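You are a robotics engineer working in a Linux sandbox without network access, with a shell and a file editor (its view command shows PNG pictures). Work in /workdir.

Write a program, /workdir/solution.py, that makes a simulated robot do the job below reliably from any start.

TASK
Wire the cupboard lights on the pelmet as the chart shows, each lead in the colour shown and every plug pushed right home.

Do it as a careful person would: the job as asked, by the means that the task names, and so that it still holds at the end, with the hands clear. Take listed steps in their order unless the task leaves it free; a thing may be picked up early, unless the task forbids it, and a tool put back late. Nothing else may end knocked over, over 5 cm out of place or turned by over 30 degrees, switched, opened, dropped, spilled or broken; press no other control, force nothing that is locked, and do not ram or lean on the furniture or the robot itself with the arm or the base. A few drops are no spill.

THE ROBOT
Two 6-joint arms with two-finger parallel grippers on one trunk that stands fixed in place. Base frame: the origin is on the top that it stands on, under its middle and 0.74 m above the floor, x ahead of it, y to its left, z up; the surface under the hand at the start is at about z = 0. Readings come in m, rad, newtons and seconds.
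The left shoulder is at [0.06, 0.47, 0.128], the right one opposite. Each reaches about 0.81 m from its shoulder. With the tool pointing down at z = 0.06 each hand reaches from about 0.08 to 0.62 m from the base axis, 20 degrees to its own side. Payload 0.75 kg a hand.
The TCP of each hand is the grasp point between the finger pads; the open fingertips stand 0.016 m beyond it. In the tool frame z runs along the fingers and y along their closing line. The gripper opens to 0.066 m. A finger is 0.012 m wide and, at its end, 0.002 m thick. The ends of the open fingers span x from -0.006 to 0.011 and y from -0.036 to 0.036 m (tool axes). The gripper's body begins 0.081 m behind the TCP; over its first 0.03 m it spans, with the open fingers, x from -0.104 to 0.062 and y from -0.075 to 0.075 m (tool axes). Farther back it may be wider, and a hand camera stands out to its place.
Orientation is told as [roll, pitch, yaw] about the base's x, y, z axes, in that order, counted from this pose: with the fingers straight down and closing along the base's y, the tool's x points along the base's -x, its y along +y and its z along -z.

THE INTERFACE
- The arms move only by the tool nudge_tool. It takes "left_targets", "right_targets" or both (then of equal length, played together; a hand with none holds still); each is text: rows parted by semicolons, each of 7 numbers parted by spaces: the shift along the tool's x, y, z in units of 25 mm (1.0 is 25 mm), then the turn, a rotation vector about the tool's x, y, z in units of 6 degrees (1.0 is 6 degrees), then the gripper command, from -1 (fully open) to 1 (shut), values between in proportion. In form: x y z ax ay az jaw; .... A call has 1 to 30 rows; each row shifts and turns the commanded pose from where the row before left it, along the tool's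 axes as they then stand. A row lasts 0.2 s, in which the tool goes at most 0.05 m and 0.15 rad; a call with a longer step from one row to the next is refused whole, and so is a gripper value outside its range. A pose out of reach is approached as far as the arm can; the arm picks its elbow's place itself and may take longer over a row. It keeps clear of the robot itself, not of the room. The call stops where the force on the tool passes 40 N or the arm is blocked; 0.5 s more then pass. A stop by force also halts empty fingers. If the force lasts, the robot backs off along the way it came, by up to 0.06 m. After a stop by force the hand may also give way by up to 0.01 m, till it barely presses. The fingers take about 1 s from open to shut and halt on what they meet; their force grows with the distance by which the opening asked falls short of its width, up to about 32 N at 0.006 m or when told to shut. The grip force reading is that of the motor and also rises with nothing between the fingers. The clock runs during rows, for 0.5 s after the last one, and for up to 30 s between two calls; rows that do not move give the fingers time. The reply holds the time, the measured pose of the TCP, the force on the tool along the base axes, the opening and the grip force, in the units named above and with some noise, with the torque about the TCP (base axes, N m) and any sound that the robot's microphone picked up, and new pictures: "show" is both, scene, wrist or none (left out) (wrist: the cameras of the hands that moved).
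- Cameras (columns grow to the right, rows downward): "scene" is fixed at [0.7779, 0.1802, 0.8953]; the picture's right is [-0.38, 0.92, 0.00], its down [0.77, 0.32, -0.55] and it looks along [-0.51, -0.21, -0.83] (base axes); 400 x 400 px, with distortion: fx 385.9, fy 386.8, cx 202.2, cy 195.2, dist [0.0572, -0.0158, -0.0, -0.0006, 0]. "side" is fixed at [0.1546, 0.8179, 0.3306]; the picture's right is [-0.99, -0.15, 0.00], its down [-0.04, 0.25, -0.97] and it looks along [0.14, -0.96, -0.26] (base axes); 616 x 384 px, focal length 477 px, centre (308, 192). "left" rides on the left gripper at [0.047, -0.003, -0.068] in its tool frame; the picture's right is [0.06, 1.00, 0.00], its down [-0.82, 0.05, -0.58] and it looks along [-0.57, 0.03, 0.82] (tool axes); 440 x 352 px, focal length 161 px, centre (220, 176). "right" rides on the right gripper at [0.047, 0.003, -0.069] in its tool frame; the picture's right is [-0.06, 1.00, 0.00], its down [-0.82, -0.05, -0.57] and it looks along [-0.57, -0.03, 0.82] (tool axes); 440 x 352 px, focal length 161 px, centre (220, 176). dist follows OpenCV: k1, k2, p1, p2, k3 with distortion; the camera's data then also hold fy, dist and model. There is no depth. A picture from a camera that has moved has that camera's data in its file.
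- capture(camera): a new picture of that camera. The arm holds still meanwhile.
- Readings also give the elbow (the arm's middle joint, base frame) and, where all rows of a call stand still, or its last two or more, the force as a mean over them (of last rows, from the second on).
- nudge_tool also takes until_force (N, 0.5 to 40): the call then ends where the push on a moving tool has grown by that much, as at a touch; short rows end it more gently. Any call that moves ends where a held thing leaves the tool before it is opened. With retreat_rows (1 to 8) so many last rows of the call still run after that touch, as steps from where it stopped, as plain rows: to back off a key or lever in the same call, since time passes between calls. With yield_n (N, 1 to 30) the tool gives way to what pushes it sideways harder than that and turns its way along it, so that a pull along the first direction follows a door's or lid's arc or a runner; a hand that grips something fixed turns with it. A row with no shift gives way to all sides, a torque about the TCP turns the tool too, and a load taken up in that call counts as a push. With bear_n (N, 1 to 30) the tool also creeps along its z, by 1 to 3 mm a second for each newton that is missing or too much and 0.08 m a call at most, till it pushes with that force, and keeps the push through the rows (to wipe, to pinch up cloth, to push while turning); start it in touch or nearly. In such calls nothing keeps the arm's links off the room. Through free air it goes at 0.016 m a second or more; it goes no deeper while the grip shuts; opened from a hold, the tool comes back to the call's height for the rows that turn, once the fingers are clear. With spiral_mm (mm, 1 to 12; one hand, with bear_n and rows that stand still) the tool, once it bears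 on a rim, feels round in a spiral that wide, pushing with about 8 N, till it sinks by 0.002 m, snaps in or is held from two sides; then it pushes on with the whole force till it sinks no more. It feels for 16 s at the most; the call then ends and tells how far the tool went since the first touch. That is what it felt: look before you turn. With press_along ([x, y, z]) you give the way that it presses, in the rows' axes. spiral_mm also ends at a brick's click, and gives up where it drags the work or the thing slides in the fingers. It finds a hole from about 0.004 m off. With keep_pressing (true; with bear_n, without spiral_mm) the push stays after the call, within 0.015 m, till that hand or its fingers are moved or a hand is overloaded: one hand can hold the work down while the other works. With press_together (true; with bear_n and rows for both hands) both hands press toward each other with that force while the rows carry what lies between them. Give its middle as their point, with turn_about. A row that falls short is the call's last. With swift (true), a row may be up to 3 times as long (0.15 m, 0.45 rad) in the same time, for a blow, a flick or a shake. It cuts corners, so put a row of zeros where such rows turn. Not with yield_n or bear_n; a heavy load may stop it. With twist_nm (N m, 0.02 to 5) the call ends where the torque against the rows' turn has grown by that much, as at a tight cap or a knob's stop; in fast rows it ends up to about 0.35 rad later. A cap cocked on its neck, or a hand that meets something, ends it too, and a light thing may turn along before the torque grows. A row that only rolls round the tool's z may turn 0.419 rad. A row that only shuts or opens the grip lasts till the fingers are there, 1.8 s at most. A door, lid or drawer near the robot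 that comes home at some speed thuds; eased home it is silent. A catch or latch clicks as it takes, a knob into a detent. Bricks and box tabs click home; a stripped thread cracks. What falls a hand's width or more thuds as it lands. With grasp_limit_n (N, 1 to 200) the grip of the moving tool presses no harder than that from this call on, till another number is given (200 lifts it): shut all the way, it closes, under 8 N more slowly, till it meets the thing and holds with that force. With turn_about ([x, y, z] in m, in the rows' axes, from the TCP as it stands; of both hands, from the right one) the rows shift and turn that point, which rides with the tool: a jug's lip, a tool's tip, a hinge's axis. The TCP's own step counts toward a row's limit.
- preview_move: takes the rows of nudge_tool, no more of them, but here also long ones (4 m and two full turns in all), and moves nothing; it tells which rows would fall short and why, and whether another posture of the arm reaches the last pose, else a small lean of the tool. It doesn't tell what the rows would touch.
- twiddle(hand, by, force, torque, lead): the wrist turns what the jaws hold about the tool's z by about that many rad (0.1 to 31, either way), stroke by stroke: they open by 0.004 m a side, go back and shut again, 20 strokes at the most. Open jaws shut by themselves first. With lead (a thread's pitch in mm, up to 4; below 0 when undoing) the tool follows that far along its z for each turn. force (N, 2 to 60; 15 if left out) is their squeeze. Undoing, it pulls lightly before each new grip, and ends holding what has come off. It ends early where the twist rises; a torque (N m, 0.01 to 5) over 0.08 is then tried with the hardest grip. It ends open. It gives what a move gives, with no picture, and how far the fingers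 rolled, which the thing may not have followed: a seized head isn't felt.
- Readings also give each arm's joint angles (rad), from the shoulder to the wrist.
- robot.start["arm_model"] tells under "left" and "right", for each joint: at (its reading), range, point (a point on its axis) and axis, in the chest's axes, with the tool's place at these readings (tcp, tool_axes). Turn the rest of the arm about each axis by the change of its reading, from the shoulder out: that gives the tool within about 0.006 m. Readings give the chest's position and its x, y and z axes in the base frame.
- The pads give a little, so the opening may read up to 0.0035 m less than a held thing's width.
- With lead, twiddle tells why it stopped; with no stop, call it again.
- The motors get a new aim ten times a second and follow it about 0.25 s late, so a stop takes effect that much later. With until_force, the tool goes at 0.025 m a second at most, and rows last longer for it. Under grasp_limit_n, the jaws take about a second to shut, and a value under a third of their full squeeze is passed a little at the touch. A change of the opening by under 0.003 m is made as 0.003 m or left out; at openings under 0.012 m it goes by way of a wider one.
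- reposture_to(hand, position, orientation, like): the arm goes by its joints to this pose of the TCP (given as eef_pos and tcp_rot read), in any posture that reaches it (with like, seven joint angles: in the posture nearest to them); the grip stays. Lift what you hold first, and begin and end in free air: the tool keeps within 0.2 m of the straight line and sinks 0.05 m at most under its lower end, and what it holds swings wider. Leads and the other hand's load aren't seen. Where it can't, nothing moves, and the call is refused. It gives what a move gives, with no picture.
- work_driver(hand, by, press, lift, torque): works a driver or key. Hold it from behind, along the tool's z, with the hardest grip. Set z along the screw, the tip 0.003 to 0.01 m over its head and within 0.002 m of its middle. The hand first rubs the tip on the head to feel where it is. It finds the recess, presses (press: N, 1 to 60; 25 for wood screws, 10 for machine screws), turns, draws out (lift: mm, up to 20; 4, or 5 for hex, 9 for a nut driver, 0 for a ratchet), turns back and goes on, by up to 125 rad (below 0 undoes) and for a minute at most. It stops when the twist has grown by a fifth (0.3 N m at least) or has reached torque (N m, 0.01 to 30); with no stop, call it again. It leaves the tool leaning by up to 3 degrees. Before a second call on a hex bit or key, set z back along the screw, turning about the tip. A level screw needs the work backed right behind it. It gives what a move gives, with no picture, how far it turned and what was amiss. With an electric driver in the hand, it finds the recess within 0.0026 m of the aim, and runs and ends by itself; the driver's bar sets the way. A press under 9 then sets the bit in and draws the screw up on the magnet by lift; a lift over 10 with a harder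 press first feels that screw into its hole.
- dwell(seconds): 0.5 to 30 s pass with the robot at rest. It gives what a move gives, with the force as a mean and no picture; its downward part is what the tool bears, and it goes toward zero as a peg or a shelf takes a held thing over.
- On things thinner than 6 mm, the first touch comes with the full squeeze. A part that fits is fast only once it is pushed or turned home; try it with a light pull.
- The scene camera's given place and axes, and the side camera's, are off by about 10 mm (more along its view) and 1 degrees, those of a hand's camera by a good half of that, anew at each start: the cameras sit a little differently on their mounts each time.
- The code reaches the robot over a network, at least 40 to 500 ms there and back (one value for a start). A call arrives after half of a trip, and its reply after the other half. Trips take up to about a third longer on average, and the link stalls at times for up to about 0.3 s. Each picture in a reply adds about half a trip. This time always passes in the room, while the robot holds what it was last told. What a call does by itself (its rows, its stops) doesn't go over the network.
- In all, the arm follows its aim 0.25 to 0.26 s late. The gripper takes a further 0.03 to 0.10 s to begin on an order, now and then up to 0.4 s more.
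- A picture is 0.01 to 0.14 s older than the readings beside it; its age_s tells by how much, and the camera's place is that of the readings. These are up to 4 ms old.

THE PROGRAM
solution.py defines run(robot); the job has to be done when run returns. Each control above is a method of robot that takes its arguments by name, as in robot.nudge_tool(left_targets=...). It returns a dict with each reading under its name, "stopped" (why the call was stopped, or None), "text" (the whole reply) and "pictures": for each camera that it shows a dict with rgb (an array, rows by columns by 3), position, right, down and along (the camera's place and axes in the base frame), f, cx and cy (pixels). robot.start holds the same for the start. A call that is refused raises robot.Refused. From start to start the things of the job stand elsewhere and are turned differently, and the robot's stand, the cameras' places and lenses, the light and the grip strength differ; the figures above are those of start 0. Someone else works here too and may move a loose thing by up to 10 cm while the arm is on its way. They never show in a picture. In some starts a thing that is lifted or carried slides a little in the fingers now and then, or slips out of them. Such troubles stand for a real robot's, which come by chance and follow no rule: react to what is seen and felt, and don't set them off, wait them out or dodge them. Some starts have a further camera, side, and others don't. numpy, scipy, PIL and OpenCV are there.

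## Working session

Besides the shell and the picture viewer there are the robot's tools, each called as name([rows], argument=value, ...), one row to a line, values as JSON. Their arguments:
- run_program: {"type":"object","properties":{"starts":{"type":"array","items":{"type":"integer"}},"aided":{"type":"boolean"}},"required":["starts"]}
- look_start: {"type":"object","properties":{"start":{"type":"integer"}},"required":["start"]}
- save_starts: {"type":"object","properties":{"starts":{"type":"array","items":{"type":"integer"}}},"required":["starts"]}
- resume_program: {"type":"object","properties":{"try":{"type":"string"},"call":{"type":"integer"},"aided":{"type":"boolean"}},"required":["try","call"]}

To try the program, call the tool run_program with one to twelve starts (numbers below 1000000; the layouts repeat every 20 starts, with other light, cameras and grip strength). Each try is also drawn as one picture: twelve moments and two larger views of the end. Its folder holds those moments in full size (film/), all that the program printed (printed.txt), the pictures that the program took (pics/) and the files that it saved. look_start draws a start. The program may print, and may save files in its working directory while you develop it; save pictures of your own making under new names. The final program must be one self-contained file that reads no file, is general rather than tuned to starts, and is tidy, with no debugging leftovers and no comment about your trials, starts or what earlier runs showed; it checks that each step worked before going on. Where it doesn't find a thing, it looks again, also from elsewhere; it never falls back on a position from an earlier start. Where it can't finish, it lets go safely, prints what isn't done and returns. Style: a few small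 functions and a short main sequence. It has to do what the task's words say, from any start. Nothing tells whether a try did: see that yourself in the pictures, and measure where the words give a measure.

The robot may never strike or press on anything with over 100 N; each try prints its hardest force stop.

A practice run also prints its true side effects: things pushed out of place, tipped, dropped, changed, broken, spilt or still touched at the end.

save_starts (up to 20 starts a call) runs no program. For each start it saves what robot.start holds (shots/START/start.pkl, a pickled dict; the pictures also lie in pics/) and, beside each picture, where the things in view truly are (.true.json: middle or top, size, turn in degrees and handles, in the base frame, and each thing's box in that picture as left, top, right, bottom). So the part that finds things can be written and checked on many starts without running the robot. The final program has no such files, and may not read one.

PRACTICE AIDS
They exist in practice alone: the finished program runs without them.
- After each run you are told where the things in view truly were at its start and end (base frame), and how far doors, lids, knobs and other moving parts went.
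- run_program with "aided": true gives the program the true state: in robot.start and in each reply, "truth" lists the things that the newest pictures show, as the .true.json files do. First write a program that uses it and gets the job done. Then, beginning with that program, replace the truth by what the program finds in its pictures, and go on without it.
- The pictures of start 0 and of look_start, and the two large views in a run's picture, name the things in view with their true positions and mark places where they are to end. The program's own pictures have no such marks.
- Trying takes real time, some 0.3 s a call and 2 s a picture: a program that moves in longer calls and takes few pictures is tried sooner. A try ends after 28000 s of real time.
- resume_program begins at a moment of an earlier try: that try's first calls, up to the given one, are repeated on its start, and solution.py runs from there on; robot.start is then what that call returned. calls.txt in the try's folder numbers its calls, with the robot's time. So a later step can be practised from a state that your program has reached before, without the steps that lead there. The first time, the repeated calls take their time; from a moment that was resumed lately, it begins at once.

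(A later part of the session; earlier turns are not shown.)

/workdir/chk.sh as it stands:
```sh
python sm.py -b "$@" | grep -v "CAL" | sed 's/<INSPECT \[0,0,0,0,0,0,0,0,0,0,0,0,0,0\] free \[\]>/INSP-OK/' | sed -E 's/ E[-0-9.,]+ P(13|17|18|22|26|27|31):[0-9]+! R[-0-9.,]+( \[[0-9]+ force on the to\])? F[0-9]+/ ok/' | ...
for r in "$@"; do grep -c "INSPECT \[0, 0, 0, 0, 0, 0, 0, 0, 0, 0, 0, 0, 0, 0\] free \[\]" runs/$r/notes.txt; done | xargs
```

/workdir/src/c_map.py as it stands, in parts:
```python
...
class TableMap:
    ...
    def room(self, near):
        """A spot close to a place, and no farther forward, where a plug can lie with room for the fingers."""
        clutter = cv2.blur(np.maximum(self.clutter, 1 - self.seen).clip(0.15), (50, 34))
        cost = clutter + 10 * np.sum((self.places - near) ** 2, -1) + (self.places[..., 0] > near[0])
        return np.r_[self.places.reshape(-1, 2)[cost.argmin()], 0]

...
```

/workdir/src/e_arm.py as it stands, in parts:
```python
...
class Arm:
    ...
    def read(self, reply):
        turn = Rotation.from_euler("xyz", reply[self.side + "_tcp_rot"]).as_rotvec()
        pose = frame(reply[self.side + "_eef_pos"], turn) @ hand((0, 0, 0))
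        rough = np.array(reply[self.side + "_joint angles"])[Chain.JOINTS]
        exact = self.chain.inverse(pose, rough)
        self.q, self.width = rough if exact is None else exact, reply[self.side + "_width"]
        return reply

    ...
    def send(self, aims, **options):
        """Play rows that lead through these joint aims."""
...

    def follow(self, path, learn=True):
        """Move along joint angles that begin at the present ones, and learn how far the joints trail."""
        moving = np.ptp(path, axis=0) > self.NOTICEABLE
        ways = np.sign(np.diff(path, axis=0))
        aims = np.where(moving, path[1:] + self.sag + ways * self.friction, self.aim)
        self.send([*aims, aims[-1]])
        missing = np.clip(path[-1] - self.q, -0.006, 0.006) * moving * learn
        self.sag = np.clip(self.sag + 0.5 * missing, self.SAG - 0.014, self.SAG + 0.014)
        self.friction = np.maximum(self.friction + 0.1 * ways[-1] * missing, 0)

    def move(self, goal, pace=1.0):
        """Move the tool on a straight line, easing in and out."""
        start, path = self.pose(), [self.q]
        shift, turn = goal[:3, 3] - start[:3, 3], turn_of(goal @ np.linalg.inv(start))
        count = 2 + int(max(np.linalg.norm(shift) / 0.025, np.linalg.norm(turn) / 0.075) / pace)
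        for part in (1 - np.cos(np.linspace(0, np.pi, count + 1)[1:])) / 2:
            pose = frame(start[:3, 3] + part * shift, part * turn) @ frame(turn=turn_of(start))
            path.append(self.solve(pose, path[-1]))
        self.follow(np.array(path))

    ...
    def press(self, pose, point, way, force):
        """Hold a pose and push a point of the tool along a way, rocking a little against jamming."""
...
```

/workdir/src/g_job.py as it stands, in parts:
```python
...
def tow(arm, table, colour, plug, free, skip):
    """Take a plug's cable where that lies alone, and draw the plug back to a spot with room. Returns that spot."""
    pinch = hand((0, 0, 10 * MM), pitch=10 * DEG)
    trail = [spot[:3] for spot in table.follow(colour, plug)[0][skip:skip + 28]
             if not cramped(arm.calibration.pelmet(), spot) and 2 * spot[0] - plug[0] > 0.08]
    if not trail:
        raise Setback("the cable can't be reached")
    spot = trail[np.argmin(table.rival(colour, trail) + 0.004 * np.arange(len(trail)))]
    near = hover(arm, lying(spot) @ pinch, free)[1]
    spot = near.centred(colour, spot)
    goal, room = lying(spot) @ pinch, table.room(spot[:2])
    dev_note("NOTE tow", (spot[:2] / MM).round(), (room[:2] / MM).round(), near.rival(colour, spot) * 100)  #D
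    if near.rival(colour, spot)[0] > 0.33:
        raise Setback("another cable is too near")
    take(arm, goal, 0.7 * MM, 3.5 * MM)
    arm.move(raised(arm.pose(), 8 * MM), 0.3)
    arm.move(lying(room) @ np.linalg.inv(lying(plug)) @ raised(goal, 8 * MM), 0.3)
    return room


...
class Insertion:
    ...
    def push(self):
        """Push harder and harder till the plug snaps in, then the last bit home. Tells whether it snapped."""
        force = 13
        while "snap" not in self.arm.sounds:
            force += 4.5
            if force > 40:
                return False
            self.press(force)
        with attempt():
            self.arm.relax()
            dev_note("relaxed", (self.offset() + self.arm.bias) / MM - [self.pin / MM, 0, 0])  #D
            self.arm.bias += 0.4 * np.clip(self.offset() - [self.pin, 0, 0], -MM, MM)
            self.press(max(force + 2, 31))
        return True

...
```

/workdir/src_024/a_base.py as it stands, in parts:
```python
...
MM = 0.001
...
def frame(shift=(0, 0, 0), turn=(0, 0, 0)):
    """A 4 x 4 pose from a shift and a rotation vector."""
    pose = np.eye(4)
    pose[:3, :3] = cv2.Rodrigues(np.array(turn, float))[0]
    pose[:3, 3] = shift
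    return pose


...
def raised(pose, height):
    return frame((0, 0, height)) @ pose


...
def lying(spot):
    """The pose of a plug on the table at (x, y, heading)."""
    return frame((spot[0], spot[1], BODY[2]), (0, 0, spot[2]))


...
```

View /workdir/v/b.png

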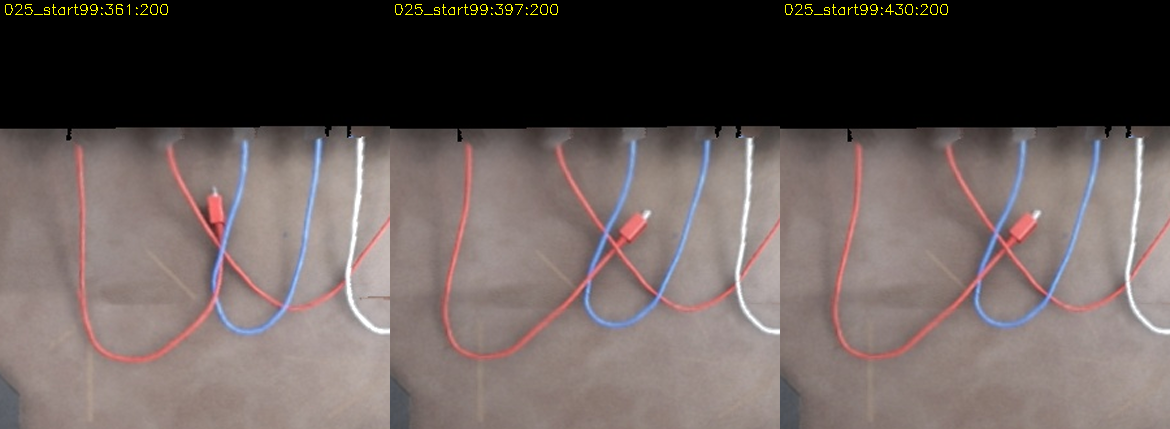

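View /workdir/v/a.png

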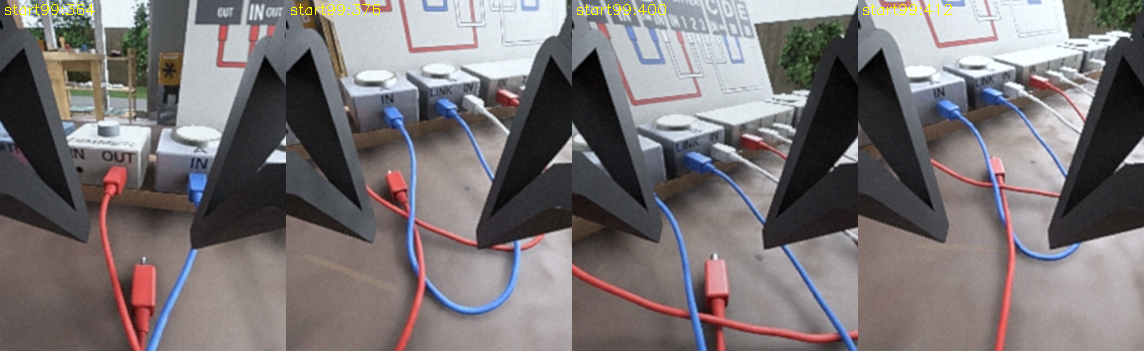

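```bash
cd /workdir && grep -l "until_force" runs/*/solution.py | head; grep -h -i "touch\|grown" runs/*/printed.txt runs/*/notes.txt | cut -c1-260 | head -8
```

```text
runs/004_start0/solution.py
```

```bash
cd /workdir && grep -n "until_force" runs/004_start0/solution.py | cut -c1-200; head -c 1500 runs/004_start0/printed.txt; grep -n -i "stop" runs/004_start0/printed.txt | cut -c1-300 | head
```

```text
39:    a.go([0.311,0.334,0.0],(0,0,y),step=0.003,until_force=5,show='both')
```

```bash
cd /workdir && cat > solution.py <<'E'
def run(robot):
    r = robot.nudge_tool(left_targets="0 0 0 0 0 0 1; " + "; ".join(["1 0 0 0 0 0 1"] * 4 + ["0 0 1.6 0 0 0 1"] * 4))
    print(r["text"][:200])
    r = robot.nudge_tool(left_targets="; ".join(["0 0 0.5 0 0 0 1"] * 9), until_force=15)
    print(repr(r["stopped"])); print([l for l in r["text"].split("\n") if not l.startswith(("right", "chest"))])
    r = robot.nudge_tool(left_targets="; ".join(["0 0 -1 0 0 0 1"] * 2))
    print(r["left_eef_pos"])
    r = robot.nudge_tool(left_targets="; ".join(["0 0.4 0 0 0 0 1"] * 6 + ["0 -0.4 0 0 0 0 1"] * 6), until_force=15)
    print(repr(r["stopped"]), r["time_s"])
E
```

```text
(no output)
```

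run_program(starts=[10], aided=true)

```text
start 10: the program ran to its end; ended at 14 s after 4 calls; force stops 0; side effects: none; picture: runs/026_start10/film.png
truly, at the start (base frame, m): red lead middle [0.28, 0.411, 0.003]; red plug middle [0.399, 0.408, 0.007], turned -105.0 degrees; red plug middle [0.384, 0.354, 0.007], turned -105.0 degrees; blue lead middle [0.234, 0.249, 0.003]; blue plug middle [0.338, 0.311, 0.007], turned -73.0 degrees; blue plug middle [0.355, 0.258, 0.007], turned -73.0 degrees; red lead middle [0.289, 0.168, 0.003]; red plug middle [0.408, 0.178, 0.007], turned -99.0 degrees; red plug middle [0.4, 0.123, 0.007], turned -99.0 degrees; white lead middle [0.292, 0.057, 0.004]; white plug middle [0.413, 0.067, 0.007], turned -98.0 degrees; white plug middle [0.405, 0.012, 0.007], turned -98.0 degrees; white lead middle [0.278, -0.011, 0.003]; white plug middle [0.389, -0.06, 0.007], turned -127.0 degrees; white plug middle [0.356, -0.105, 0.007], turned -127.0 degrees; blue lead middle [0.296, -0.246, 0.003]
truly, at the end (base frame, m): red lead middle [0.28, 0.411, 0.003]; red plug middle [0.399, 0.408, 0.007], turned -105.0 degrees; red plug middle [0.384, 0.354, 0.007], turned -105.0 degrees; blue lead middle [0.234, 0.249, 0.003]; blue plug middle [0.338, 0.311, 0.007], turned -73.0 degrees; blue plug middle [0.355, 0.258, 0.007], turned -73.0 degrees; red lead middle [0.289, 0.169, 0.003]; red plug middle [0.408, 0.178, 0.007], turned -99.0 degrees; red plug middle [0.399, 0.123, 0.007], turned -99.0 degrees; white lead middle [0.292, 0.057, 0.004]; white plug middle [0.413, 0.067, 0.007], turned -98.0 degrees; white plug middle [0.405, 0.012, 0.007], turned -98.0 degrees; white lead middle [0.278, -0.011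, 0.003]; white plug middle [0.389, -0.06, 0.007], turned -127.0 degrees; white plug middle [0.356, -0.105, 0.007], turned -127.0 degrees; blue lead middle [0.296, -0.246, 0.003]
time_s: 3.2
left_eef_pos: [0.2137, 0.1631, 0.0849]
left_tcp_rot: [0.002, 0.002, -0.002]
left_force: [0.1, -0.7, 1.6]
left_wrist_torque: [0.14, 0.09, 0.0]
left_width: 0.0
left_finger_force: 26.0
left_j
"stopped in row 7 (left hand): the force on the tool changed by as much as was asked; the commanded pose now lies on the row's line, as far along as the tool got"
['time_s: 7.1', 'left_eef_pos: [0.2132, 0.1629, 0.0181]', 'left_tcp_rot: [-0.003, 0.0, -0.004]', 'left_force: [-0.3, 0.5, 4.2]', 'left_wrist_torque: [-0.2, -0.13, -0.02]', 'left_width: 0.0', 'left_finger_force: 26.1', 'left_joint angles: [1.107, 0.185, 0.0, 2.089, 0.003, 0.864, 1.101]', 'left_elbow: [0.1109, 0.3679, 0.412]', "left joints allow a turn about the tool's z of: [4.014, -1.92]", "stopped in row 7 (left hand): the force on the tool changed by as much as was asked; the commanded pose now lies on the row's line, as far along as the tool got"]
[0.2113, 0.1668, 0.0605]
None 13.6
```

```bash
cd /workdir && python - <<'E'
p='src/e_arm.py'; s=open(p).read()
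s=s.replace("def follow(self, path, learn=True):","def follow(self, path, learn=True, **options):")
s=s.replace("self.send([*aims, aims[-1]])","self.send([*aims, aims[-1]], **options)")
s=s.replace("def move(self, goal, pace=1.0):","def move(self, goal, pace=1.0, **options):")
s=s.replace("self.follow(np.array(path))","self.follow(np.array(path), **options)")
open(p,'w').write(s)
p='src/g_job.py'; s=open(p).read()
s=s.replace("and 2 * spot[0] - plug[0] > 0.08]","and spot[0] > 0.125]")
s=s.replace('''    arm.move(lying(room) @ np.linalg.inv(lying(plug)) @ raised(goal, 8 * MM), 0.3)
    return room
''','''    end = lying(room) @ np.linalg.inv(lying(plug)) @ raised(goal, 8 * MM)
    short = [max(0.075 - end[0, 3], 0), 0, 0]
    arm.move(frame(short) @ end, 0.3, until_force=15)
    return room + short
''')
s=s.replace('''"""Take a plug's cable where that lies alone, and draw the plug back to a spot with room. Returns that spot."""''','''"""Take a plug's cable where that lies alone, and draw the plug gently back to a spot with room; returns that."""''')
s=s.replace('''        force = 13
        while "snap" not in self.arm.sounds:
            force += 4.5
            if force > 40:
                return False
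            self.press(force)
''','''        forces = [17.5, 22, 26.5, 31, 35, 38, 33]
        while "snap" not in self.arm.sounds:
            if not forces:
                return False
            self.press(forces.pop(0))
''').replace("self.press(max(force + 2, 31))","self.press(31)")
open(p,'w').write(s)
E
python build.py; sed -i 's/P(13|17|18|22|26|27|31)/P(13|17|18|22|26|27|31|35)/' chk.sh
cat > chk2.sh <<'E'
R=$(ls runs | grep ^$1_)
sh chk.sh $R | sed -E 's/ \[[0-9]+ (force on the to|arm was blocked)\]/*/g' | grep -v -E "^[0-9]+ [rwb]\([-0-9,]+\)>[0-9]+[lr][0-9]+( [ck]0.[0-9]+| T1.0| s0.[0-9]+)* (ok|E[-0-9.,]+( P[0-9]+:[0-9]+\*)* P[0-9]+:[0-9]+! R[-0-9.,]+\*? F[0-9]+)( INSP-OK)?$"
python fin.py $R
E
```

```text
1149 lines
```

run_program(starts=[100,102,108,119,139,128,115,109,103,106,113,114])

```text
start 100: the program ran to its end; ended at 1395 s after 628 calls; force stops 11, the hardest at 40 N; side effects: none; picture: runs/027_start100/film.png
truly, at the start (base frame, m): red lead middle [0.195, 0.293, 0.003]; red plug middle [0.311, 0.334, 0.007], turned -80.0 degrees; red plug middle [0.309, 0.275, 0.007], turned -82.0 degrees; blue lead middle [0.262, 0.228, 0.003]; blue plug middle [0.384, 0.231, 0.007], turned -101.0 degrees; blue plug middle [0.371, 0.177, 0.007], turned -101.0 degrees; red lead middle [0.264, 0.062, 0.003]; red plug middle [0.365, 0.125, 0.007], turned -71.0 degrees; red plug middle [0.383, 0.072, 0.007], turned -71.0 degrees; white lead middle [0.234, -0.048, 0.003]; white plug middle [0.349, -0.009, 0.007], turned -85.0 degrees; white plug middle [0.354, -0.065, 0.007], turned -85.0 degrees; white lead middle [0.277, -0.177, 0.004]; white plug middle [0.394, -0.156, 0.007], turned -92.0 degrees; white plug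 middle [0.394, -0.211, 0.007], turned -98.0 degrees; blue lead middle [0.243, -0.233, 0.003]
truly, at the end (base frame, m): red lead middle [0.338, 0.24, 0.015]; red plug middle [0.452, 0.264, 0.034], turned -90.0 degrees; red plug middle [0.452, 0.198, 0.034], turned -90.0 degrees; blue lead middle [0.338, 0.067, 0.016]; blue plug middle [0.454, 0.096, 0.034], turned -90.0 degrees; blue plug middle [0.454, 0.033, 0.034], turned -90.0 degrees; red lead middle [0.348, 0.052, 0.016]; red plug middle [0.452, 0.162, 0.034], turned -89.0 degrees; red plug middle [0.452, -0.054, 0.034], turned -90.0 degrees; white lead middle [0.338, -0.05, 0.015]; white plug middle [0.454, -0.003, 0.034], turned -90.0 degrees; white plug middle [0.454, -0.09, 0.034], turned -90.0 degrees; white lead middle [0.338, -0.166, 0.016]; white plug middle [0.454, -0.126, 0.034], turned -90.0 degrees; white plug middle [0.454, -0.213, 0.034], turned -90.0 degrees; blue lead middle [0.338, -0.274, 0.015]
calls 628 robot s 1395 real s 2691

start 102: the program ran to its end; ended at 1301 s after 649 calls; force stops 15, the hardest at 40 N; side effects: none; picture: runs/027_start102/film.png
truly, at the start (base frame, m): red lead middle [0.277, 0.446, 0.003]; red plug middle [0.396, 0.444, 0.007], turned -105.0 degrees; red plug middle [0.382, 0.39, 0.007], turned -105.0 degrees; blue lead middle [0.178, 0.233, 0.003]; blue plug middle [0.299, 0.225, 0.007], turned -108.0 degrees; blue plug middle [0.282, 0.171, 0.007], turned -108.0 degrees; red lead middle [0.284, 0.197, 0.004]; red plug middle [0.401, 0.201, 0.007], turned -100.0 degrees; red plug middle [0.391, 0.145, 0.007], turned -100.0 degrees; white lead middle [0.259, 0.011, 0.003]; white plug middle [0.365, 0.07, 0.007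], turned -74.0 degrees; white plug middle [0.38, 0.016, 0.007], turned -74.0 degrees; white lead middle [0.299, -0.101, 0.003]; white plug middle [0.411, -0.056, 0.007], turned -84.0 degrees; white plug middle [0.417, -0.112, 0.007], turned -84.0 degrees; blue lead middle [0.203, -0.129, 0.003]
truly, at the end (base frame, m): red lead middle [0.337, 0.326, 0.016]; red plug middle [0.451, 0.364, 0.034], turned -90.0 degrees; red plug middle [0.452, 0.298, 0.034], turned -90.0 degrees; blue lead middle [0.338, 0.159, 0.016]; blue plug middle [0.454, 0.196, 0.034], turned -90.0 degrees; blue plug middle [0.454, 0.133, 0.034], turned -90.0 degrees; red lead middle [0.386, 0.142, 0.034]; red plug middle [0.452, 0.262, 0.034], turned -90.0 degrees; red plug middle [0.452, 0.046, 0.034], turned -90.0 degrees; white lead middle [0.338, 0.05, 0.016]; white plug middle [0.454, 0.097, 0.034], turned -90.0 degrees; white plug middle [0.454, 0.01, 0.034], turned -90.0 degrees; white lead middle [0.34, -0.076, 0.015]; white plug middle [0.454, -0.026, 0.034], turned -90.0 degrees; white plug middle [0.454, -0.113, 0.034], turned -90.0 degrees; blue lead middle [0.339, -0.168, 0.015]
calls 649 robot s 1301 real s 2848

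start 108: the program ran to its end; ended at 1566 s after 685 calls; force stops 12, the hardest at 47 N; side effects: none; picture: runs/027_start108/film.png
truly, at the start (base frame, m): red lead middle [0.193, 0.296, 0.003]; red plug middle [0.311, 0.313, 0.007], turned -96.0 degrees; red plug middle [0.306, 0.257, 0.007], turned -96.0 degrees; blue lead middle [0.162, 0.095, 0.003]; blue plug middle [0.278, 0.121, 0.007], turned -90.0 degrees; blue plug middle [0.282, 0.063, 0.007], turned -90.0 degrees; red lead middle [0.238, 0.043, 0.003]; red plug middle [0.343, 0.087, 0.007], turned -88.0 degrees; red plug middle [0.362, 0.032, 0.007], turned -82.0 degrees; white lead middle [0.233, -0.058, 0.003]; white plug middle [0.359, -0.048, 0.007], turned -93.0 degrees; white plug middle [0.339, -0.101, 0.007], turned -97.0 degrees; white lead middle [0.237, -0.145, 0.003]; white plug middle [0.353, -0.151, 0.007], turned -107.0 degrees; white plug middle [0.346, -0.207, 0.007], turned -110.0 degrees; blue lead middle [0.205, -0.268, 0.003]
truly, at the end (base frame, m): red lead middle [0.288, 0.225, 0.016]; red plug middle [0.402, 0.264, 0.034], turned -90.0 degrees; red plug middle [0.402, 0.198, 0.034], turned -90.0 degrees; blue lead middle [0.288, 0.061, 0.017]; blue plug middle [0.404, 0.096, 0.034], turned -90.0 degrees; blue plug middle [0.404, 0.033, 0.034], turned -90.0 degrees; red lead middle [0.298, 0.054, 0.016]; red plug middle [0.402, 0.162, 0.034], turned -90.0 degrees; red plug middle [0.402, -0.054, 0.034], turned -90.0 degrees; white lead middle [0.288, -0.043, 0.015]; white plug middle [0.404, -0.003, 0.034], turned -90.0 degrees; white plug middle [0.404, -0.09, 0.034], turned -90.0 degrees; white lead middle [0.288, -0.166, 0.016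]; white plug middle [0.404, -0.126, 0.034], turned -90.0 degrees; white plug middle [0.404, -0.213, 0.034], turned -90.0 degrees; blue lead middle [0.288, -0.275, 0.015]
calls 685 robot s 1566 real s 3126

start 119: the program ran to its end; ended at 1766 s after 811 calls; force stops 13, the hardest at 44 N; side effects: none; picture: runs/027_start119/film.png
truly, at the start (base frame, m): red lead middle [0.114, 0.221, 0.004]; red plug middle [0.214, 0.287, 0.007], turned -70.0 degrees; red plug middle [0.232, 0.234, 0.007], turned -70.0 degrees; blue lead middle [0.194, 0.21, 0.003]; blue plug middle [0.304, 0.261, 0.007], turned -78.0 degrees; blue plug middle [0.316, 0.207, 0.007], turned -78.0 degrees; red lead middle [0.167, 0.122, 0.003]; red plug middle [0.287, 0.155, 0.007], turned -83.0 degrees; red plug middle [0.278, 0.099, 0.007], turned -84.0 degrees; white lead middle [0.158, 0.047, 0.003]; white plug middle [0.273, 0.036, 0.007], turned -111.0 degrees; white plug middle [0.266, -0.017, 0.007], turned -111.0 degrees; white lead middle [0.117, -0.126, 0.003]; white plug middle [0.23, -0.081, 0.007], turned -81.0 degrees; white plug middle [0.238, -0.136, 0.007], turned -81.0 degrees; blue lead middle [0.099, -0.241, 0.004]
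truly, at the end (base frame, m): red lead middle [0.239, 0.281, 0.017]; red plug middle [0.352, 0.314, 0.034], turned -90.0 degrees; red plug middle [0.352, 0.248, 0.034], turned -90.0 degrees; blue lead middle [0.238, 0.12, 0.016]; blue plug middle [0.354, 0.146, 0.034], turned -90.0 degrees; blue plug middle [0.354, 0.083, 0.034], turned -90.0 degrees; red lead middle [0.248, 0.104, 0.016]; red plug middle [0.352, 0.212, 0.034], turned -89.0 degrees; red plug middle [0.352, -0.004, 0.034], turned -90.0 degrees; white lead middle [0.238, 0.007, 0.016]; white plug middle [0.354, 0.047, 0.034], turned -90.0 degrees; white plug middle [0.354, -0.04, 0.034], turned -90.0 degrees; white lead middle [0.238, -0.12, 0.015]; white plug middle [0.354, -0.076, 0.034], turned -90.0 degrees; white plug middle [0.354, -0.163, 0.034], turned -90.0 degrees; blue lead middle [0.26, -0.253, 0.018]
calls 805 robot s 1766 real s 3356

start 139: the program ran to its end; ended at 1601 s after 717 calls; force stops 15, the hardest at 40 N; side effects: none; picture: runs/027_start139/film.png
truly, at the start (base frame, m): red lead middle [0.114, 0.221, 0.004]; red plug middle [0.214, 0.287, 0.007], turned -70.0 degrees; red plug middle [0.232, 0.234, 0.007], turned -70.0 degrees; blue lead middle [0.194, 0.21, 0.003]; blue plug middle [0.304, 0.262, 0.007], turned -78.0 degrees; blue plug middle [0.316, 0.207, 0.007], turned -78.0 degrees; red lead middle [0.167, 0.122, 0.003]; red plug middle [0.287, 0.155, 0.007], turned -83.0 degrees; red plug middle [0.278, 0.099, 0.007], turned -84.0 degrees; white lead middle [0.158, 0.047, 0.003]; white plug middle [0.273, 0.036, 0.007], turned -111.0 degrees; white plug middle [0.266, -0.017, 0.007], turned -111.0 degrees; white lead middle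 [0.117, -0.126, 0.003]; white plug middle [0.23, -0.081, 0.007], turned -81.0 degrees; white plug middle [0.238, -0.136, 0.007], turned -81.0 degrees; blue lead middle [0.099, -0.241, 0.004]
truly, at the end (base frame, m): red lead middle [0.24, 0.278, 0.017]; red plug middle [0.352, 0.314, 0.034], turned -90.0 degrees; red plug middle [0.352, 0.248, 0.034], turned -90.0 degrees; blue lead middle [0.238, 0.118, 0.015]; blue plug middle [0.354, 0.146, 0.034], turned -90.0 degrees; blue plug middle [0.354, 0.083, 0.034], turned -90.0 degrees; red lead middle [0.248, 0.105, 0.015]; red plug middle [0.352, 0.212, 0.034], turned -90.0 degrees; red plug middle [0.351, -0.004, 0.033], turned -91.0 degrees; white lead middle [0.238, 0.007, 0.016]; white plug middle [0.354, 0.047, 0.034], turned -90.0 degrees; white plug middle [0.354, -0.04, 0.034], turned -90.0 degrees; white lead middle [0.238, -0.123, 0.014]; white plug middle [0.354, -0.076, 0.034], turned -90.0 degrees; white plug middle [0.354, -0.163, 0.034], turned -90.0 degrees; blue lead middle [0.255, -0.225, 0.034]
calls 717 robot s 1601 real s 3398

start 128: the program ran to its end; ended at 1513 s after 760 calls; force stops 8, the hardest at 40 N; side effects: none; picture: runs/027_start128/film.png
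truly, at the start (base frame, m): red lead middle [0.193, 0.296, 0.003]; red plug middle [0.311, 0.313, 0.007], turned -96.0 degrees; red plug middle [0.306, 0.257, 0.007], turned -96.0 degrees; blue lead middle [0.162, 0.095, 0.003]; blue plug middle [0.278, 0.121, 0.007], turned -90.0 degrees; blue plug middle [0.282, 0.063, 0.007], turned -90.0 degrees; red lead middle [0.238, 0.043, 0.003]; red plug middle [0.343, 0.087, 0.007], turned -88.0 degrees; red plug middle [0.362, 0.032, 0.007], turned -82.0 degrees; white lead middle [0.233, -0.058, 0.003]; white plug middle [0.359, -0.048, 0.007], turned -93.0 degrees; white plug middle [0.339, -0.101, 0.007], turned -97.0 degrees; white lead middle [0.237, -0.145, 0.003]; white plug middle [0.353, -0.151, 0.007], turned -107.0 degrees; white plug middle [0.346, -0.207, 0.007], turned -110.0 degrees; blue lead middle [0.205, -0.268, 0.003]
truly, at the end (base frame, m): red lead middle [0.288, 0.225, 0.016]; red plug middle [0.402, 0.264, 0.034], turned -90.0 degrees; red plug middle [0.402, 0.198, 0.034], turned -90.0 degrees; blue lead middle [0.292, 0.063, 0.018]; blue plug middle [0.404, 0.096, 0.034], turned -90.0 degrees; blue plug middle [0.404, 0.033, 0.034], turned -90.0 degrees; red lead middle [0.298, 0.055, 0.017]; red plug middle [0.402, 0.162, 0.034], turned -90.0 degrees; red plug middle [0.402, -0.054, 0.034], turned -90.0 degrees; white lead middle [0.288, -0.044, 0.015]; white plug middle [0.404, -0.003, 0.034], turned -90.0 degrees; white plug middle [0.404, -0.09, 0.034], turned -90.0 degrees; white lead middle [0.288, -0.166, 0.015]; white plug middle [0.404, -0.126, 0.034], turned -90.0 degrees; white plug middle [0.404, -0.213, 0.034], turned -90.0 degrees; blue lead middle [0.288, -0.276, 0.016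]
calls 760 robot s 1513 real s 2884

start 115: the program ran to its end; ended at 1101 s after 581 calls; force stops 15, the hardest at 41 N; side effects: none; picture: runs/027_start115/film.png
truly, at the start (base frame, m): red lead middle [0.274, 0.332, 0.003]; red plug middle [0.366, 0.409, 0.007], turned -64.0 degrees; red plug middle [0.391, 0.358, 0.007], turned -64.0 degrees; blue lead middle [0.255, 0.173, 0.003]; blue plug middle [0.361, 0.239, 0.007], turned -68.0 degrees; blue plug middle [0.372, 0.187, 0.007], turned -70.0 degrees; red lead middle [0.201, 0.013, 0.004]; red plug middle [0.311, 0.064, 0.007], turned -76.0 degrees; red plug middle [0.319, 0.009, 0.007], turned -81.0 degrees; white lead middle [0.281, 0.089, 0.004]; white plug middle [0.398, 0.099, 0.007], turned -101.0 degrees; white plug middle [0.398, 0.042, 0.007], turned -99.0 degrees; white lead middle [0.288, -0.035, 0.003]; white plug middle [0.406, -0.06, 0.007], turned -116.0 degrees; white plug middle [0.383, -0.111, 0.007], turned -115.0 degrees; blue lead middle [0.254, -0.236, 0.003]
truly, at the end (base frame, m): red lead middle [0.337, 0.275, 0.016]; red plug middle [0.452, 0.314, 0.034], turned -90.0 degrees; red plug middle [0.452, 0.248, 0.034], turned -90.0 degrees; blue lead middle [0.338, 0.124, 0.015]; blue plug middle [0.454, 0.146, 0.034], turned -90.0 degrees; blue plug middle [0.454, 0.083, 0.034], turned -90.0 degrees; red lead middle [0.35, 0.09, 0.017]; red plug middle [0.452, 0.212, 0.034], turned -90.0 degrees; red plug middle [0.452, -0.004, 0.034], turned -90.0 degrees; white lead middle [0.346, 0.039, 0.018]; white plug middle [0.454, 0.047, 0.034], turned -90.0 degrees; white plug middle [0.454, -0.04, 0.034], turned -90.0 degrees; white lead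 middle [0.338, -0.123, 0.016]; white plug middle [0.454, -0.076, 0.034], turned -90.0 degrees; white plug middle [0.454, -0.163, 0.034], turned -90.0 degrees; blue lead middle [0.338, -0.228, 0.015]
calls 581 robot s 1101 real s 2181

start 109: the program ran to its end; ended at 1091 s after 576 calls; force stops 11, the hardest at 40 N; side effects: none; picture: runs/027_start109/film.png
truly, at the start (base frame, m): red lead middle [0.272, 0.421, 0.003]; red plug middle [0.39, 0.403, 0.007], turned -112.0 degrees; red plug middle [0.368, 0.351, 0.007], turned -112.0 degrees; blue lead middle [0.221, 0.185, 0.003]; blue plug middle [0.314, 0.262, 0.007], turned -62.0 degrees; blue plug middle [0.34, 0.212, 0.007], turned -62.0 degrees; red lead middle [0.216, 0.073, 0.003]; red plug middle [0.335, 0.059, 0.007], turned -112.0 degrees; red plug middle [0.314, 0.006, 0.007], turned -111.0 degrees; white lead middle [0.281, -0.01, 0.003]; white plug middle [0.401, 0.009, 0.007], turned -95.0 degrees; white plug middle [0.397, -0.047, 0.007], turned -94.0 degrees; white lead middle [0.246, -0.135, 0.003]; white plug middle [0.358, -0.091, 0.007], turned -82.0 degrees; white plug middle [0.367, -0.146, 0.007], turned -85.0 degrees; blue lead middle [0.294, -0.164, 0.003]
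truly, at the end (base frame, m): red lead middle [0.337, 0.276, 0.016]; red plug middle [0.452, 0.314, 0.034], turned -90.0 degrees; red plug middle [0.452, 0.248, 0.034], turned -90.0 degrees; blue lead middle [0.338, 0.116, 0.015]; blue plug middle [0.454, 0.146, 0.034], turned -90.0 degrees; blue plug middle [0.454, 0.083, 0.034], turned -90.0 degrees; red lead middle [0.347, 0.105, 0.018]; red plug middle [0.452, 0.212, 0.034], turned -90.0 degrees; red plug middle [0.452, -0.004, 0.034], turned -90.0 degrees; white lead middle [0.338, -0.003, 0.016]; white plug middle [0.454, 0.047, 0.034], turned -90.0 degrees; white plug middle [0.454, -0.04, 0.034], turned -90.0 degrees; white lead middle [0.34, -0.136, 0.017]; white plug middle [0.454, -0.076, 0.034], turned -90.0 degrees; white plug middle [0.454, -0.163, 0.034], turned -90.0 degrees; blue lead middle [0.339, -0.221, 0.015]
calls 576 robot s 1091 real s 2214

start 103: the program ran to its end; ended at 1141 s after 608 calls; force stops 9, the hardest at 40 N; side effects: none; picture: runs/027_start103/film.png
truly, at the start (base frame, m): red lead middle [0.21, 0.327, 0.003]; red plug middle [0.319, 0.376, 0.007], turned -79.0 degrees; red plug middle [0.329, 0.321, 0.007], turned -79.0 degrees; blue lead middle [0.299, 0.236, 0.003]; blue plug middle [0.408, 0.29, 0.007], turned -77.0 degrees; blue plug middle [0.421, 0.236, 0.007], turned -77.0 degrees; red lead middle [0.308, 0.093, 0.003]; red plug middle [0.424, 0.12, 0.007], turned -90.0 degrees; red plug middle [0.424, 0.064, 0.007], turned -90.0 degrees; white lead middle [0.237, -0.002, 0.003]; white plug middle [0.349, 0.044, 0.007], turned -81.0 degrees; white plug middle [0.358, -0.011, 0.007], turned -81.0 degrees; white lead middle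 [0.256, -0.128, 0.003]; white plug middle [0.374, -0.101, 0.007], turned -91.0 degrees; white plug middle [0.374, -0.157, 0.007], turned -91.0 degrees; blue lead middle [0.255, -0.274, 0.003]
truly, at the end (base frame, m): red lead middle [0.338, 0.275, 0.016]; red plug middle [0.452, 0.314, 0.034], turned -90.0 degrees; red plug middle [0.452, 0.248, 0.034], turned -90.0 degrees; blue lead middle [0.338, 0.108, 0.017]; blue plug middle [0.454, 0.146, 0.034], turned -90.0 degrees; blue plug middle [0.454, 0.083, 0.034], turned -90.0 degrees; red lead middle [0.348, 0.102, 0.016]; red plug middle [0.452, 0.212, 0.034], turned -90.0 degrees; red plug middle [0.452, -0.004, 0.034], turned -90.0 degrees; white lead middle [0.338, -0.001, 0.015]; white plug middle [0.454, 0.047, 0.034], turned -90.0 degrees; white plug middle [0.454, -0.04, 0.034], turned -90.0 degrees; white lead middle [0.338, -0.116, 0.016]; white plug middle [0.454, -0.076, 0.034], turned -90.0 degrees; white plug middle [0.454, -0.163, 0.034], turned -90.0 degrees; blue lead middle [0.338, -0.226, 0.015]
calls 608 robot s 1141 real s 2245

start 106: the program ran to its end; ended at 1154 s after 598 calls; force stops 8, the hardest at 40 N; side effects: none; picture: runs/027_start106/film.png
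truly, at the start (base frame, m): red lead middle [0.156, 0.3, 0.003]; red plug middle [0.267, 0.344, 0.007], turned -82.0 degrees; red plug middle [0.274, 0.288, 0.007], turned -82.0 degrees; blue lead middle [0.234, 0.234, 0.003]; blue plug middle [0.346, 0.282, 0.007], turned -80.0 degrees; blue plug middle [0.356, 0.226, 0.007], turned -80.0 degrees; red lead middle [0.19, 0.097, 0.003]; red plug middle [0.299, 0.145, 0.007], turned -80.0 degrees; red plug middle [0.309, 0.09, 0.007], turned -80.0 degrees; white lead middle [0.215, -0.024, 0.003]; white plug middle [0.321, 0.034, 0.007], turned -74.0 degrees; white plug middle [0.336, -0.02, 0.007], turned -74.0 degrees; white lead middle [0.216, -0.125, 0.003]; white plug middle [0.331, -0.087, 0.007], turned -85.0 degrees; white plug middle [0.336, -0.143, 0.007], turned -85.0 degrees; blue lead middle [0.209, -0.259, 0.003]
truly, at the end (base frame, m): red lead middle [0.288, 0.276, 0.016]; red plug middle [0.402, 0.314, 0.034], turned -90.0 degrees; red plug middle [0.402, 0.248, 0.034], turned -90.0 degrees; blue lead middle [0.288, 0.109, 0.017]; blue plug middle [0.404, 0.146, 0.034], turned -90.0 degrees; blue plug middle [0.404, 0.083, 0.034], turned -90.0 degrees; red lead middle [0.298, 0.102, 0.017]; red plug middle [0.402, 0.212, 0.034], turned -90.0 degrees; red plug middle [0.402, -0.004, 0.034], turned -90.0 degrees; white lead middle [0.288, 0.0, 0.015]; white plug middle [0.404, 0.047, 0.034], turned -90.0 degrees; white plug middle [0.404, -0.04, 0.034], turned -90.0 degrees; white lead middle [0.288, -0.123, 0.016]; white plug middle [0.404, -0.076, 0.034], turned -90.0 degrees; white plug middle [0.404, -0.163, 0.034], turned -90.0 degrees; blue lead middle [0.288, -0.226, 0.015]
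calls 598 robot s 1154 real s 2222

start 113: the program ran to its end; ended at 1265 s after 573 calls; force stops 11, the hardest at 46 N; side effects: none; picture: runs/027_start113/film.png
truly, at the start (base frame, m): red lead middle [0.26, 0.395, 0.003]; red plug middle [0.373, 0.356, 0.007], turned -123.0 degrees; red plug middle [0.342, 0.309, 0.007], turned -122.0 degrees; blue lead middle [0.299, 0.265, 0.003]; blue plug middle [0.417, 0.296, 0.007], turned -86.0 degrees; blue plug middle [0.417, 0.24, 0.007], turned -89.0 degrees; red lead middle [0.305, 0.137, 0.003]; red plug middle [0.418, 0.174, 0.007], turned -86.0 degrees; red plug middle [0.422, 0.118, 0.007], turned -86.0 degrees; white lead middle [0.281, 0.019, 0.003]; white plug middle [0.402, 0.016, 0.007], turned -105.0 degrees; white plug middle [0.388, -0.038, 0.007], turned -105.0 degrees; white lead middle [0.222, -0.075, 0.003]; white plug middle [0.343, -0.082, 0.007], turned -107.0 degrees; white plug middle [0.327, -0.136, 0.007], turned -107.0 degrees; blue lead middle [0.21, -0.222, 0.003]
truly, at the end (base frame, m): red lead middle [0.337, 0.275, 0.016]; red plug middle [0.452, 0.314, 0.034], turned -90.0 degrees; red plug middle [0.452, 0.248, 0.034], turned -90.0 degrees; blue lead middle [0.337, 0.109, 0.017]; blue plug middle [0.454, 0.146, 0.034], turned -90.0 degrees; blue plug middle [0.454, 0.083, 0.034], turned -90.0 degrees; red lead middle [0.348, 0.102, 0.016]; red plug middle [0.451, 0.212, 0.034], turned -90.0 degrees; red plug middle [0.452, -0.004, 0.034], turned -90.0 degrees; white lead middle [0.338, 0.007, 0.016]; white plug middle [0.454, 0.047, 0.034], turned -90.0 degrees; white plug middle [0.454, -0.04, 0.034], turned -90.0 degrees; white lead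 middle [0.338, -0.116, 0.016]; white plug middle [0.454, -0.076, 0.034], turned -90.0 degrees; white plug middle [0.454, -0.163, 0.034], turned -90.0 degrees; blue lead middle [0.338, -0.226, 0.015]
calls 573 robot s 1265 real s 2292

start 114: the program ran to its end; ended at 1106 s after 574 calls; force stops 9, the hardest at 40 N; side effects: none; picture: runs/027_start114/film.png
truly, at the start (base frame, m): red lead middle [0.256, 0.421, 0.003]; red plug middle [0.371, 0.389, 0.007], turned -119.0 degrees; red plug middle [0.344, 0.34, 0.007], turned -119.0 degrees; blue lead middle [0.274, 0.272, 0.003]; blue plug middle [0.393, 0.292, 0.007], turned -94.0 degrees; blue plug middle [0.39, 0.236, 0.007], turned -94.0 degrees; red lead middle [0.233, 0.112, 0.003]; red plug middle [0.352, 0.123, 0.007], turned -98.0 degrees; red plug middle [0.344, 0.068, 0.007], turned -98.0 degrees; white lead middle [0.261, -0.024, 0.003]; white plug middle [0.38, -0.001, 0.007], turned -92.0 degrees; white plug middle [0.378, -0.057, 0.007], turned -92.0 degrees; white lead middle [0.245, -0.138, 0.003]; white plug middle [0.357, -0.092, 0.007], turned -81.0 degrees; white plug middle [0.366, -0.148, 0.007], turned -81.0 degrees; blue lead middle [0.3, -0.301, 0.003]
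truly, at the end (base frame, m): red lead middle [0.338, 0.275, 0.016]; red plug middle [0.452, 0.314, 0.034], turned -90.0 degrees; red plug middle [0.452, 0.248, 0.034], turned -90.0 degrees; blue lead middle [0.346, 0.097, 0.02]; blue plug middle [0.454, 0.146, 0.034], turned -90.0 degrees; blue plug middle [0.454, 0.083, 0.034], turned -90.0 degrees; red lead middle [0.348, 0.101, 0.016]; red plug middle [0.452, 0.212, 0.034], turned -90.0 degrees; red plug middle [0.452, -0.004, 0.034], turned -90.0 degrees; white lead middle [0.338, 0.007, 0.015]; white plug middle [0.454, 0.047, 0.034], turned -90.0 degrees; white plug middle [0.454, -0.04, 0.034], turned -90.0 degrees; white lead middle [0.338, -0.123, 0.016]; white plug middle [0.454, -0.076, 0.034], turned -90.0 degrees; white plug middle [0.454, -0.163, 0.034], turned -90.0 degrees; blue lead middle [0.338, -0.224, 0.015]
calls 574 robot s 1106 real s 2208
```

```bash
cd /workdir && sh chk2.sh 027
```

```text
== 027_start100
48 w(393,-160,0)>8r0 E0.6,3,-1 P7:1 E1.3,2,-0 P7:1 ok
350 r(381,71,18)>6r0 L1,4,5 L0,1,4 ok
493 r(366,139,30)>1l0 T1.0 c0.52 w12.9 k1.18 <509 tow 251,122,250,151,15> L1,-2,4 w2.3
== 027_start102
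121 w(390,9,12)>7l5 L1,-2,3 ok
337 w(421,-59,6)>8r0 E0.4,3,1 P7:1 E0.9,0,1 P7:3* P22:14! R0.6,-0.5,-0.5* F15
523 b(331,216,42)>3l0 k1.26 E3.3,0,-1 P31:12* P35:12* P38:13* P33:13 E3.7,1,-0 P31:12* P35:12* P38:13 [565 force on
== 027_start103
229 w(419,-402,-54)>13r0 [229 lies too near t] <235 tow 398,-374,368,-394,16> w1.4
== 027_start106
294 w(383,-404,-60)>13r0 [294 lies too near t] <300 tow 363,-374,334,-395,31> w1.6
== 027_start108
333 b(283,68,6)>4l0 k0.33 E2.4,-0,-0 P17:10* P22:10* P26:10* P31:11* P35:11* P38:16! R3.0,-1.1,-0.3 [359 force on t
372 b(273,124,18)>3l0 c0.41 k1.15 <388 tow 245,106,230,144,27> w2.2
444 w(245,-289,-12)>9r0 c0.33 <458 tow 187,-277,186,-305,24> w1.2
479 w(188,-291,0)>9r0 c0.41 <493 tow 126,-289,122,-315,26> w1.5
622 w(234,-254,48)>9r0 k1.17 ok INSP-OK
== 027_start109
409 w(316,-389,-72)>13r0 T0.9 ok
== 027_start113
== 027_start114
== 027_start115
299 w(399,41,-6)>7l20 E2.5,-1,0 P7:5* P22:12* P26:12* P31:12* P35:13* P38:15* P33:17! R2.6,-1.
447 r(323,93,60)>2l0 k1.11 ok
== 027_start119
360 r(278,177,0)>1l0 c0.56 k0.78 <374 tow 173,194,131,185,16> w1.3
395 r(181,159,-60)>1l0 k1.02 ok
503 w(209,-295,-30)>9r0*
572 w(182,-364,-78)>13r0 T0.9 c0.42 <586 tow 177,-329,142,-336,18> w1.8
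609 w(140,-359,-60)>13r0 [614 row 1 steps far] [617 out of reach]
629 w(140,-359,-60)>13r0 T1.0 [634 row 1 steps far] [637 out of reach]
649 w(143,-360,-54)>13r0 [654 row 1 steps far] [657 out of reach]
669 w(141,-361,-60)>13r0 [674 row 1 steps far] [677 out of reach]
689 w(143,-360,-54)>13r0 [694 row 1 steps far] [697 out of reach]
709 w(141,-361,-60)>13r0 T0.9 [714 row 1 steps far] <720 tow 126,-269,92,-264,15> w2.3
== 027_start128
153 w(351,-205,-18)>10r0 E1.6,0,-1 P7:2 E1.2,0,-0 P26:14! R0.1,-0.8,0.3* F14
374 b(271,124,18)>3l0 T0.9 c0.39 k1.15 <389 tow 226,112,220,143,28> w0.0 [395 wrong thing]
408 b(281,130,36)>3l0 c0.45 k1.25 <424 tow 216,74,190,100,16> w2.5
445 w(246,-290,-12)>9r0 c0.42 <460 tow 191,-277,190,-250,28> w1.2
550 b(372,-274,6)>12r0 L0,4,5 L2,2,5 L1,3,4 [559 fingers' way] <566 tow 327,-255,326,-308,15> w1.7
587 b(330,-301,0)>11r0 c0.50 <601 tow 285,-302,285,-276,17> w1.6
== 027_start139
367 r(276,175,0)>1l0 c0.62 w12.4 k0.77 <381 tow 169,194,130,184,15> w1.5
437 b(176,-268,24)>12r0 E4.0,-1,-1 P13:4 H1.11:1,-0,-0,6° ok
515 w(203,-295,-36)>9r0 E0.2,-10,-7 P7:0 E0.5,-9,-6 P7:1 E2.3,-6,-7 P13:3 E-0.1,-5,-2 P7:-0 E0.1,-2,-6 P7:0 E0.2,-2,1 P7:1 [577 doesn't go in]
595 w(263,-301,-30)>9r0 w13.3 H0.75:-1,-2,-0,-0° [608 has slipped out]
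1 1 1 1 1 1 1 1 1 1 1 1
```

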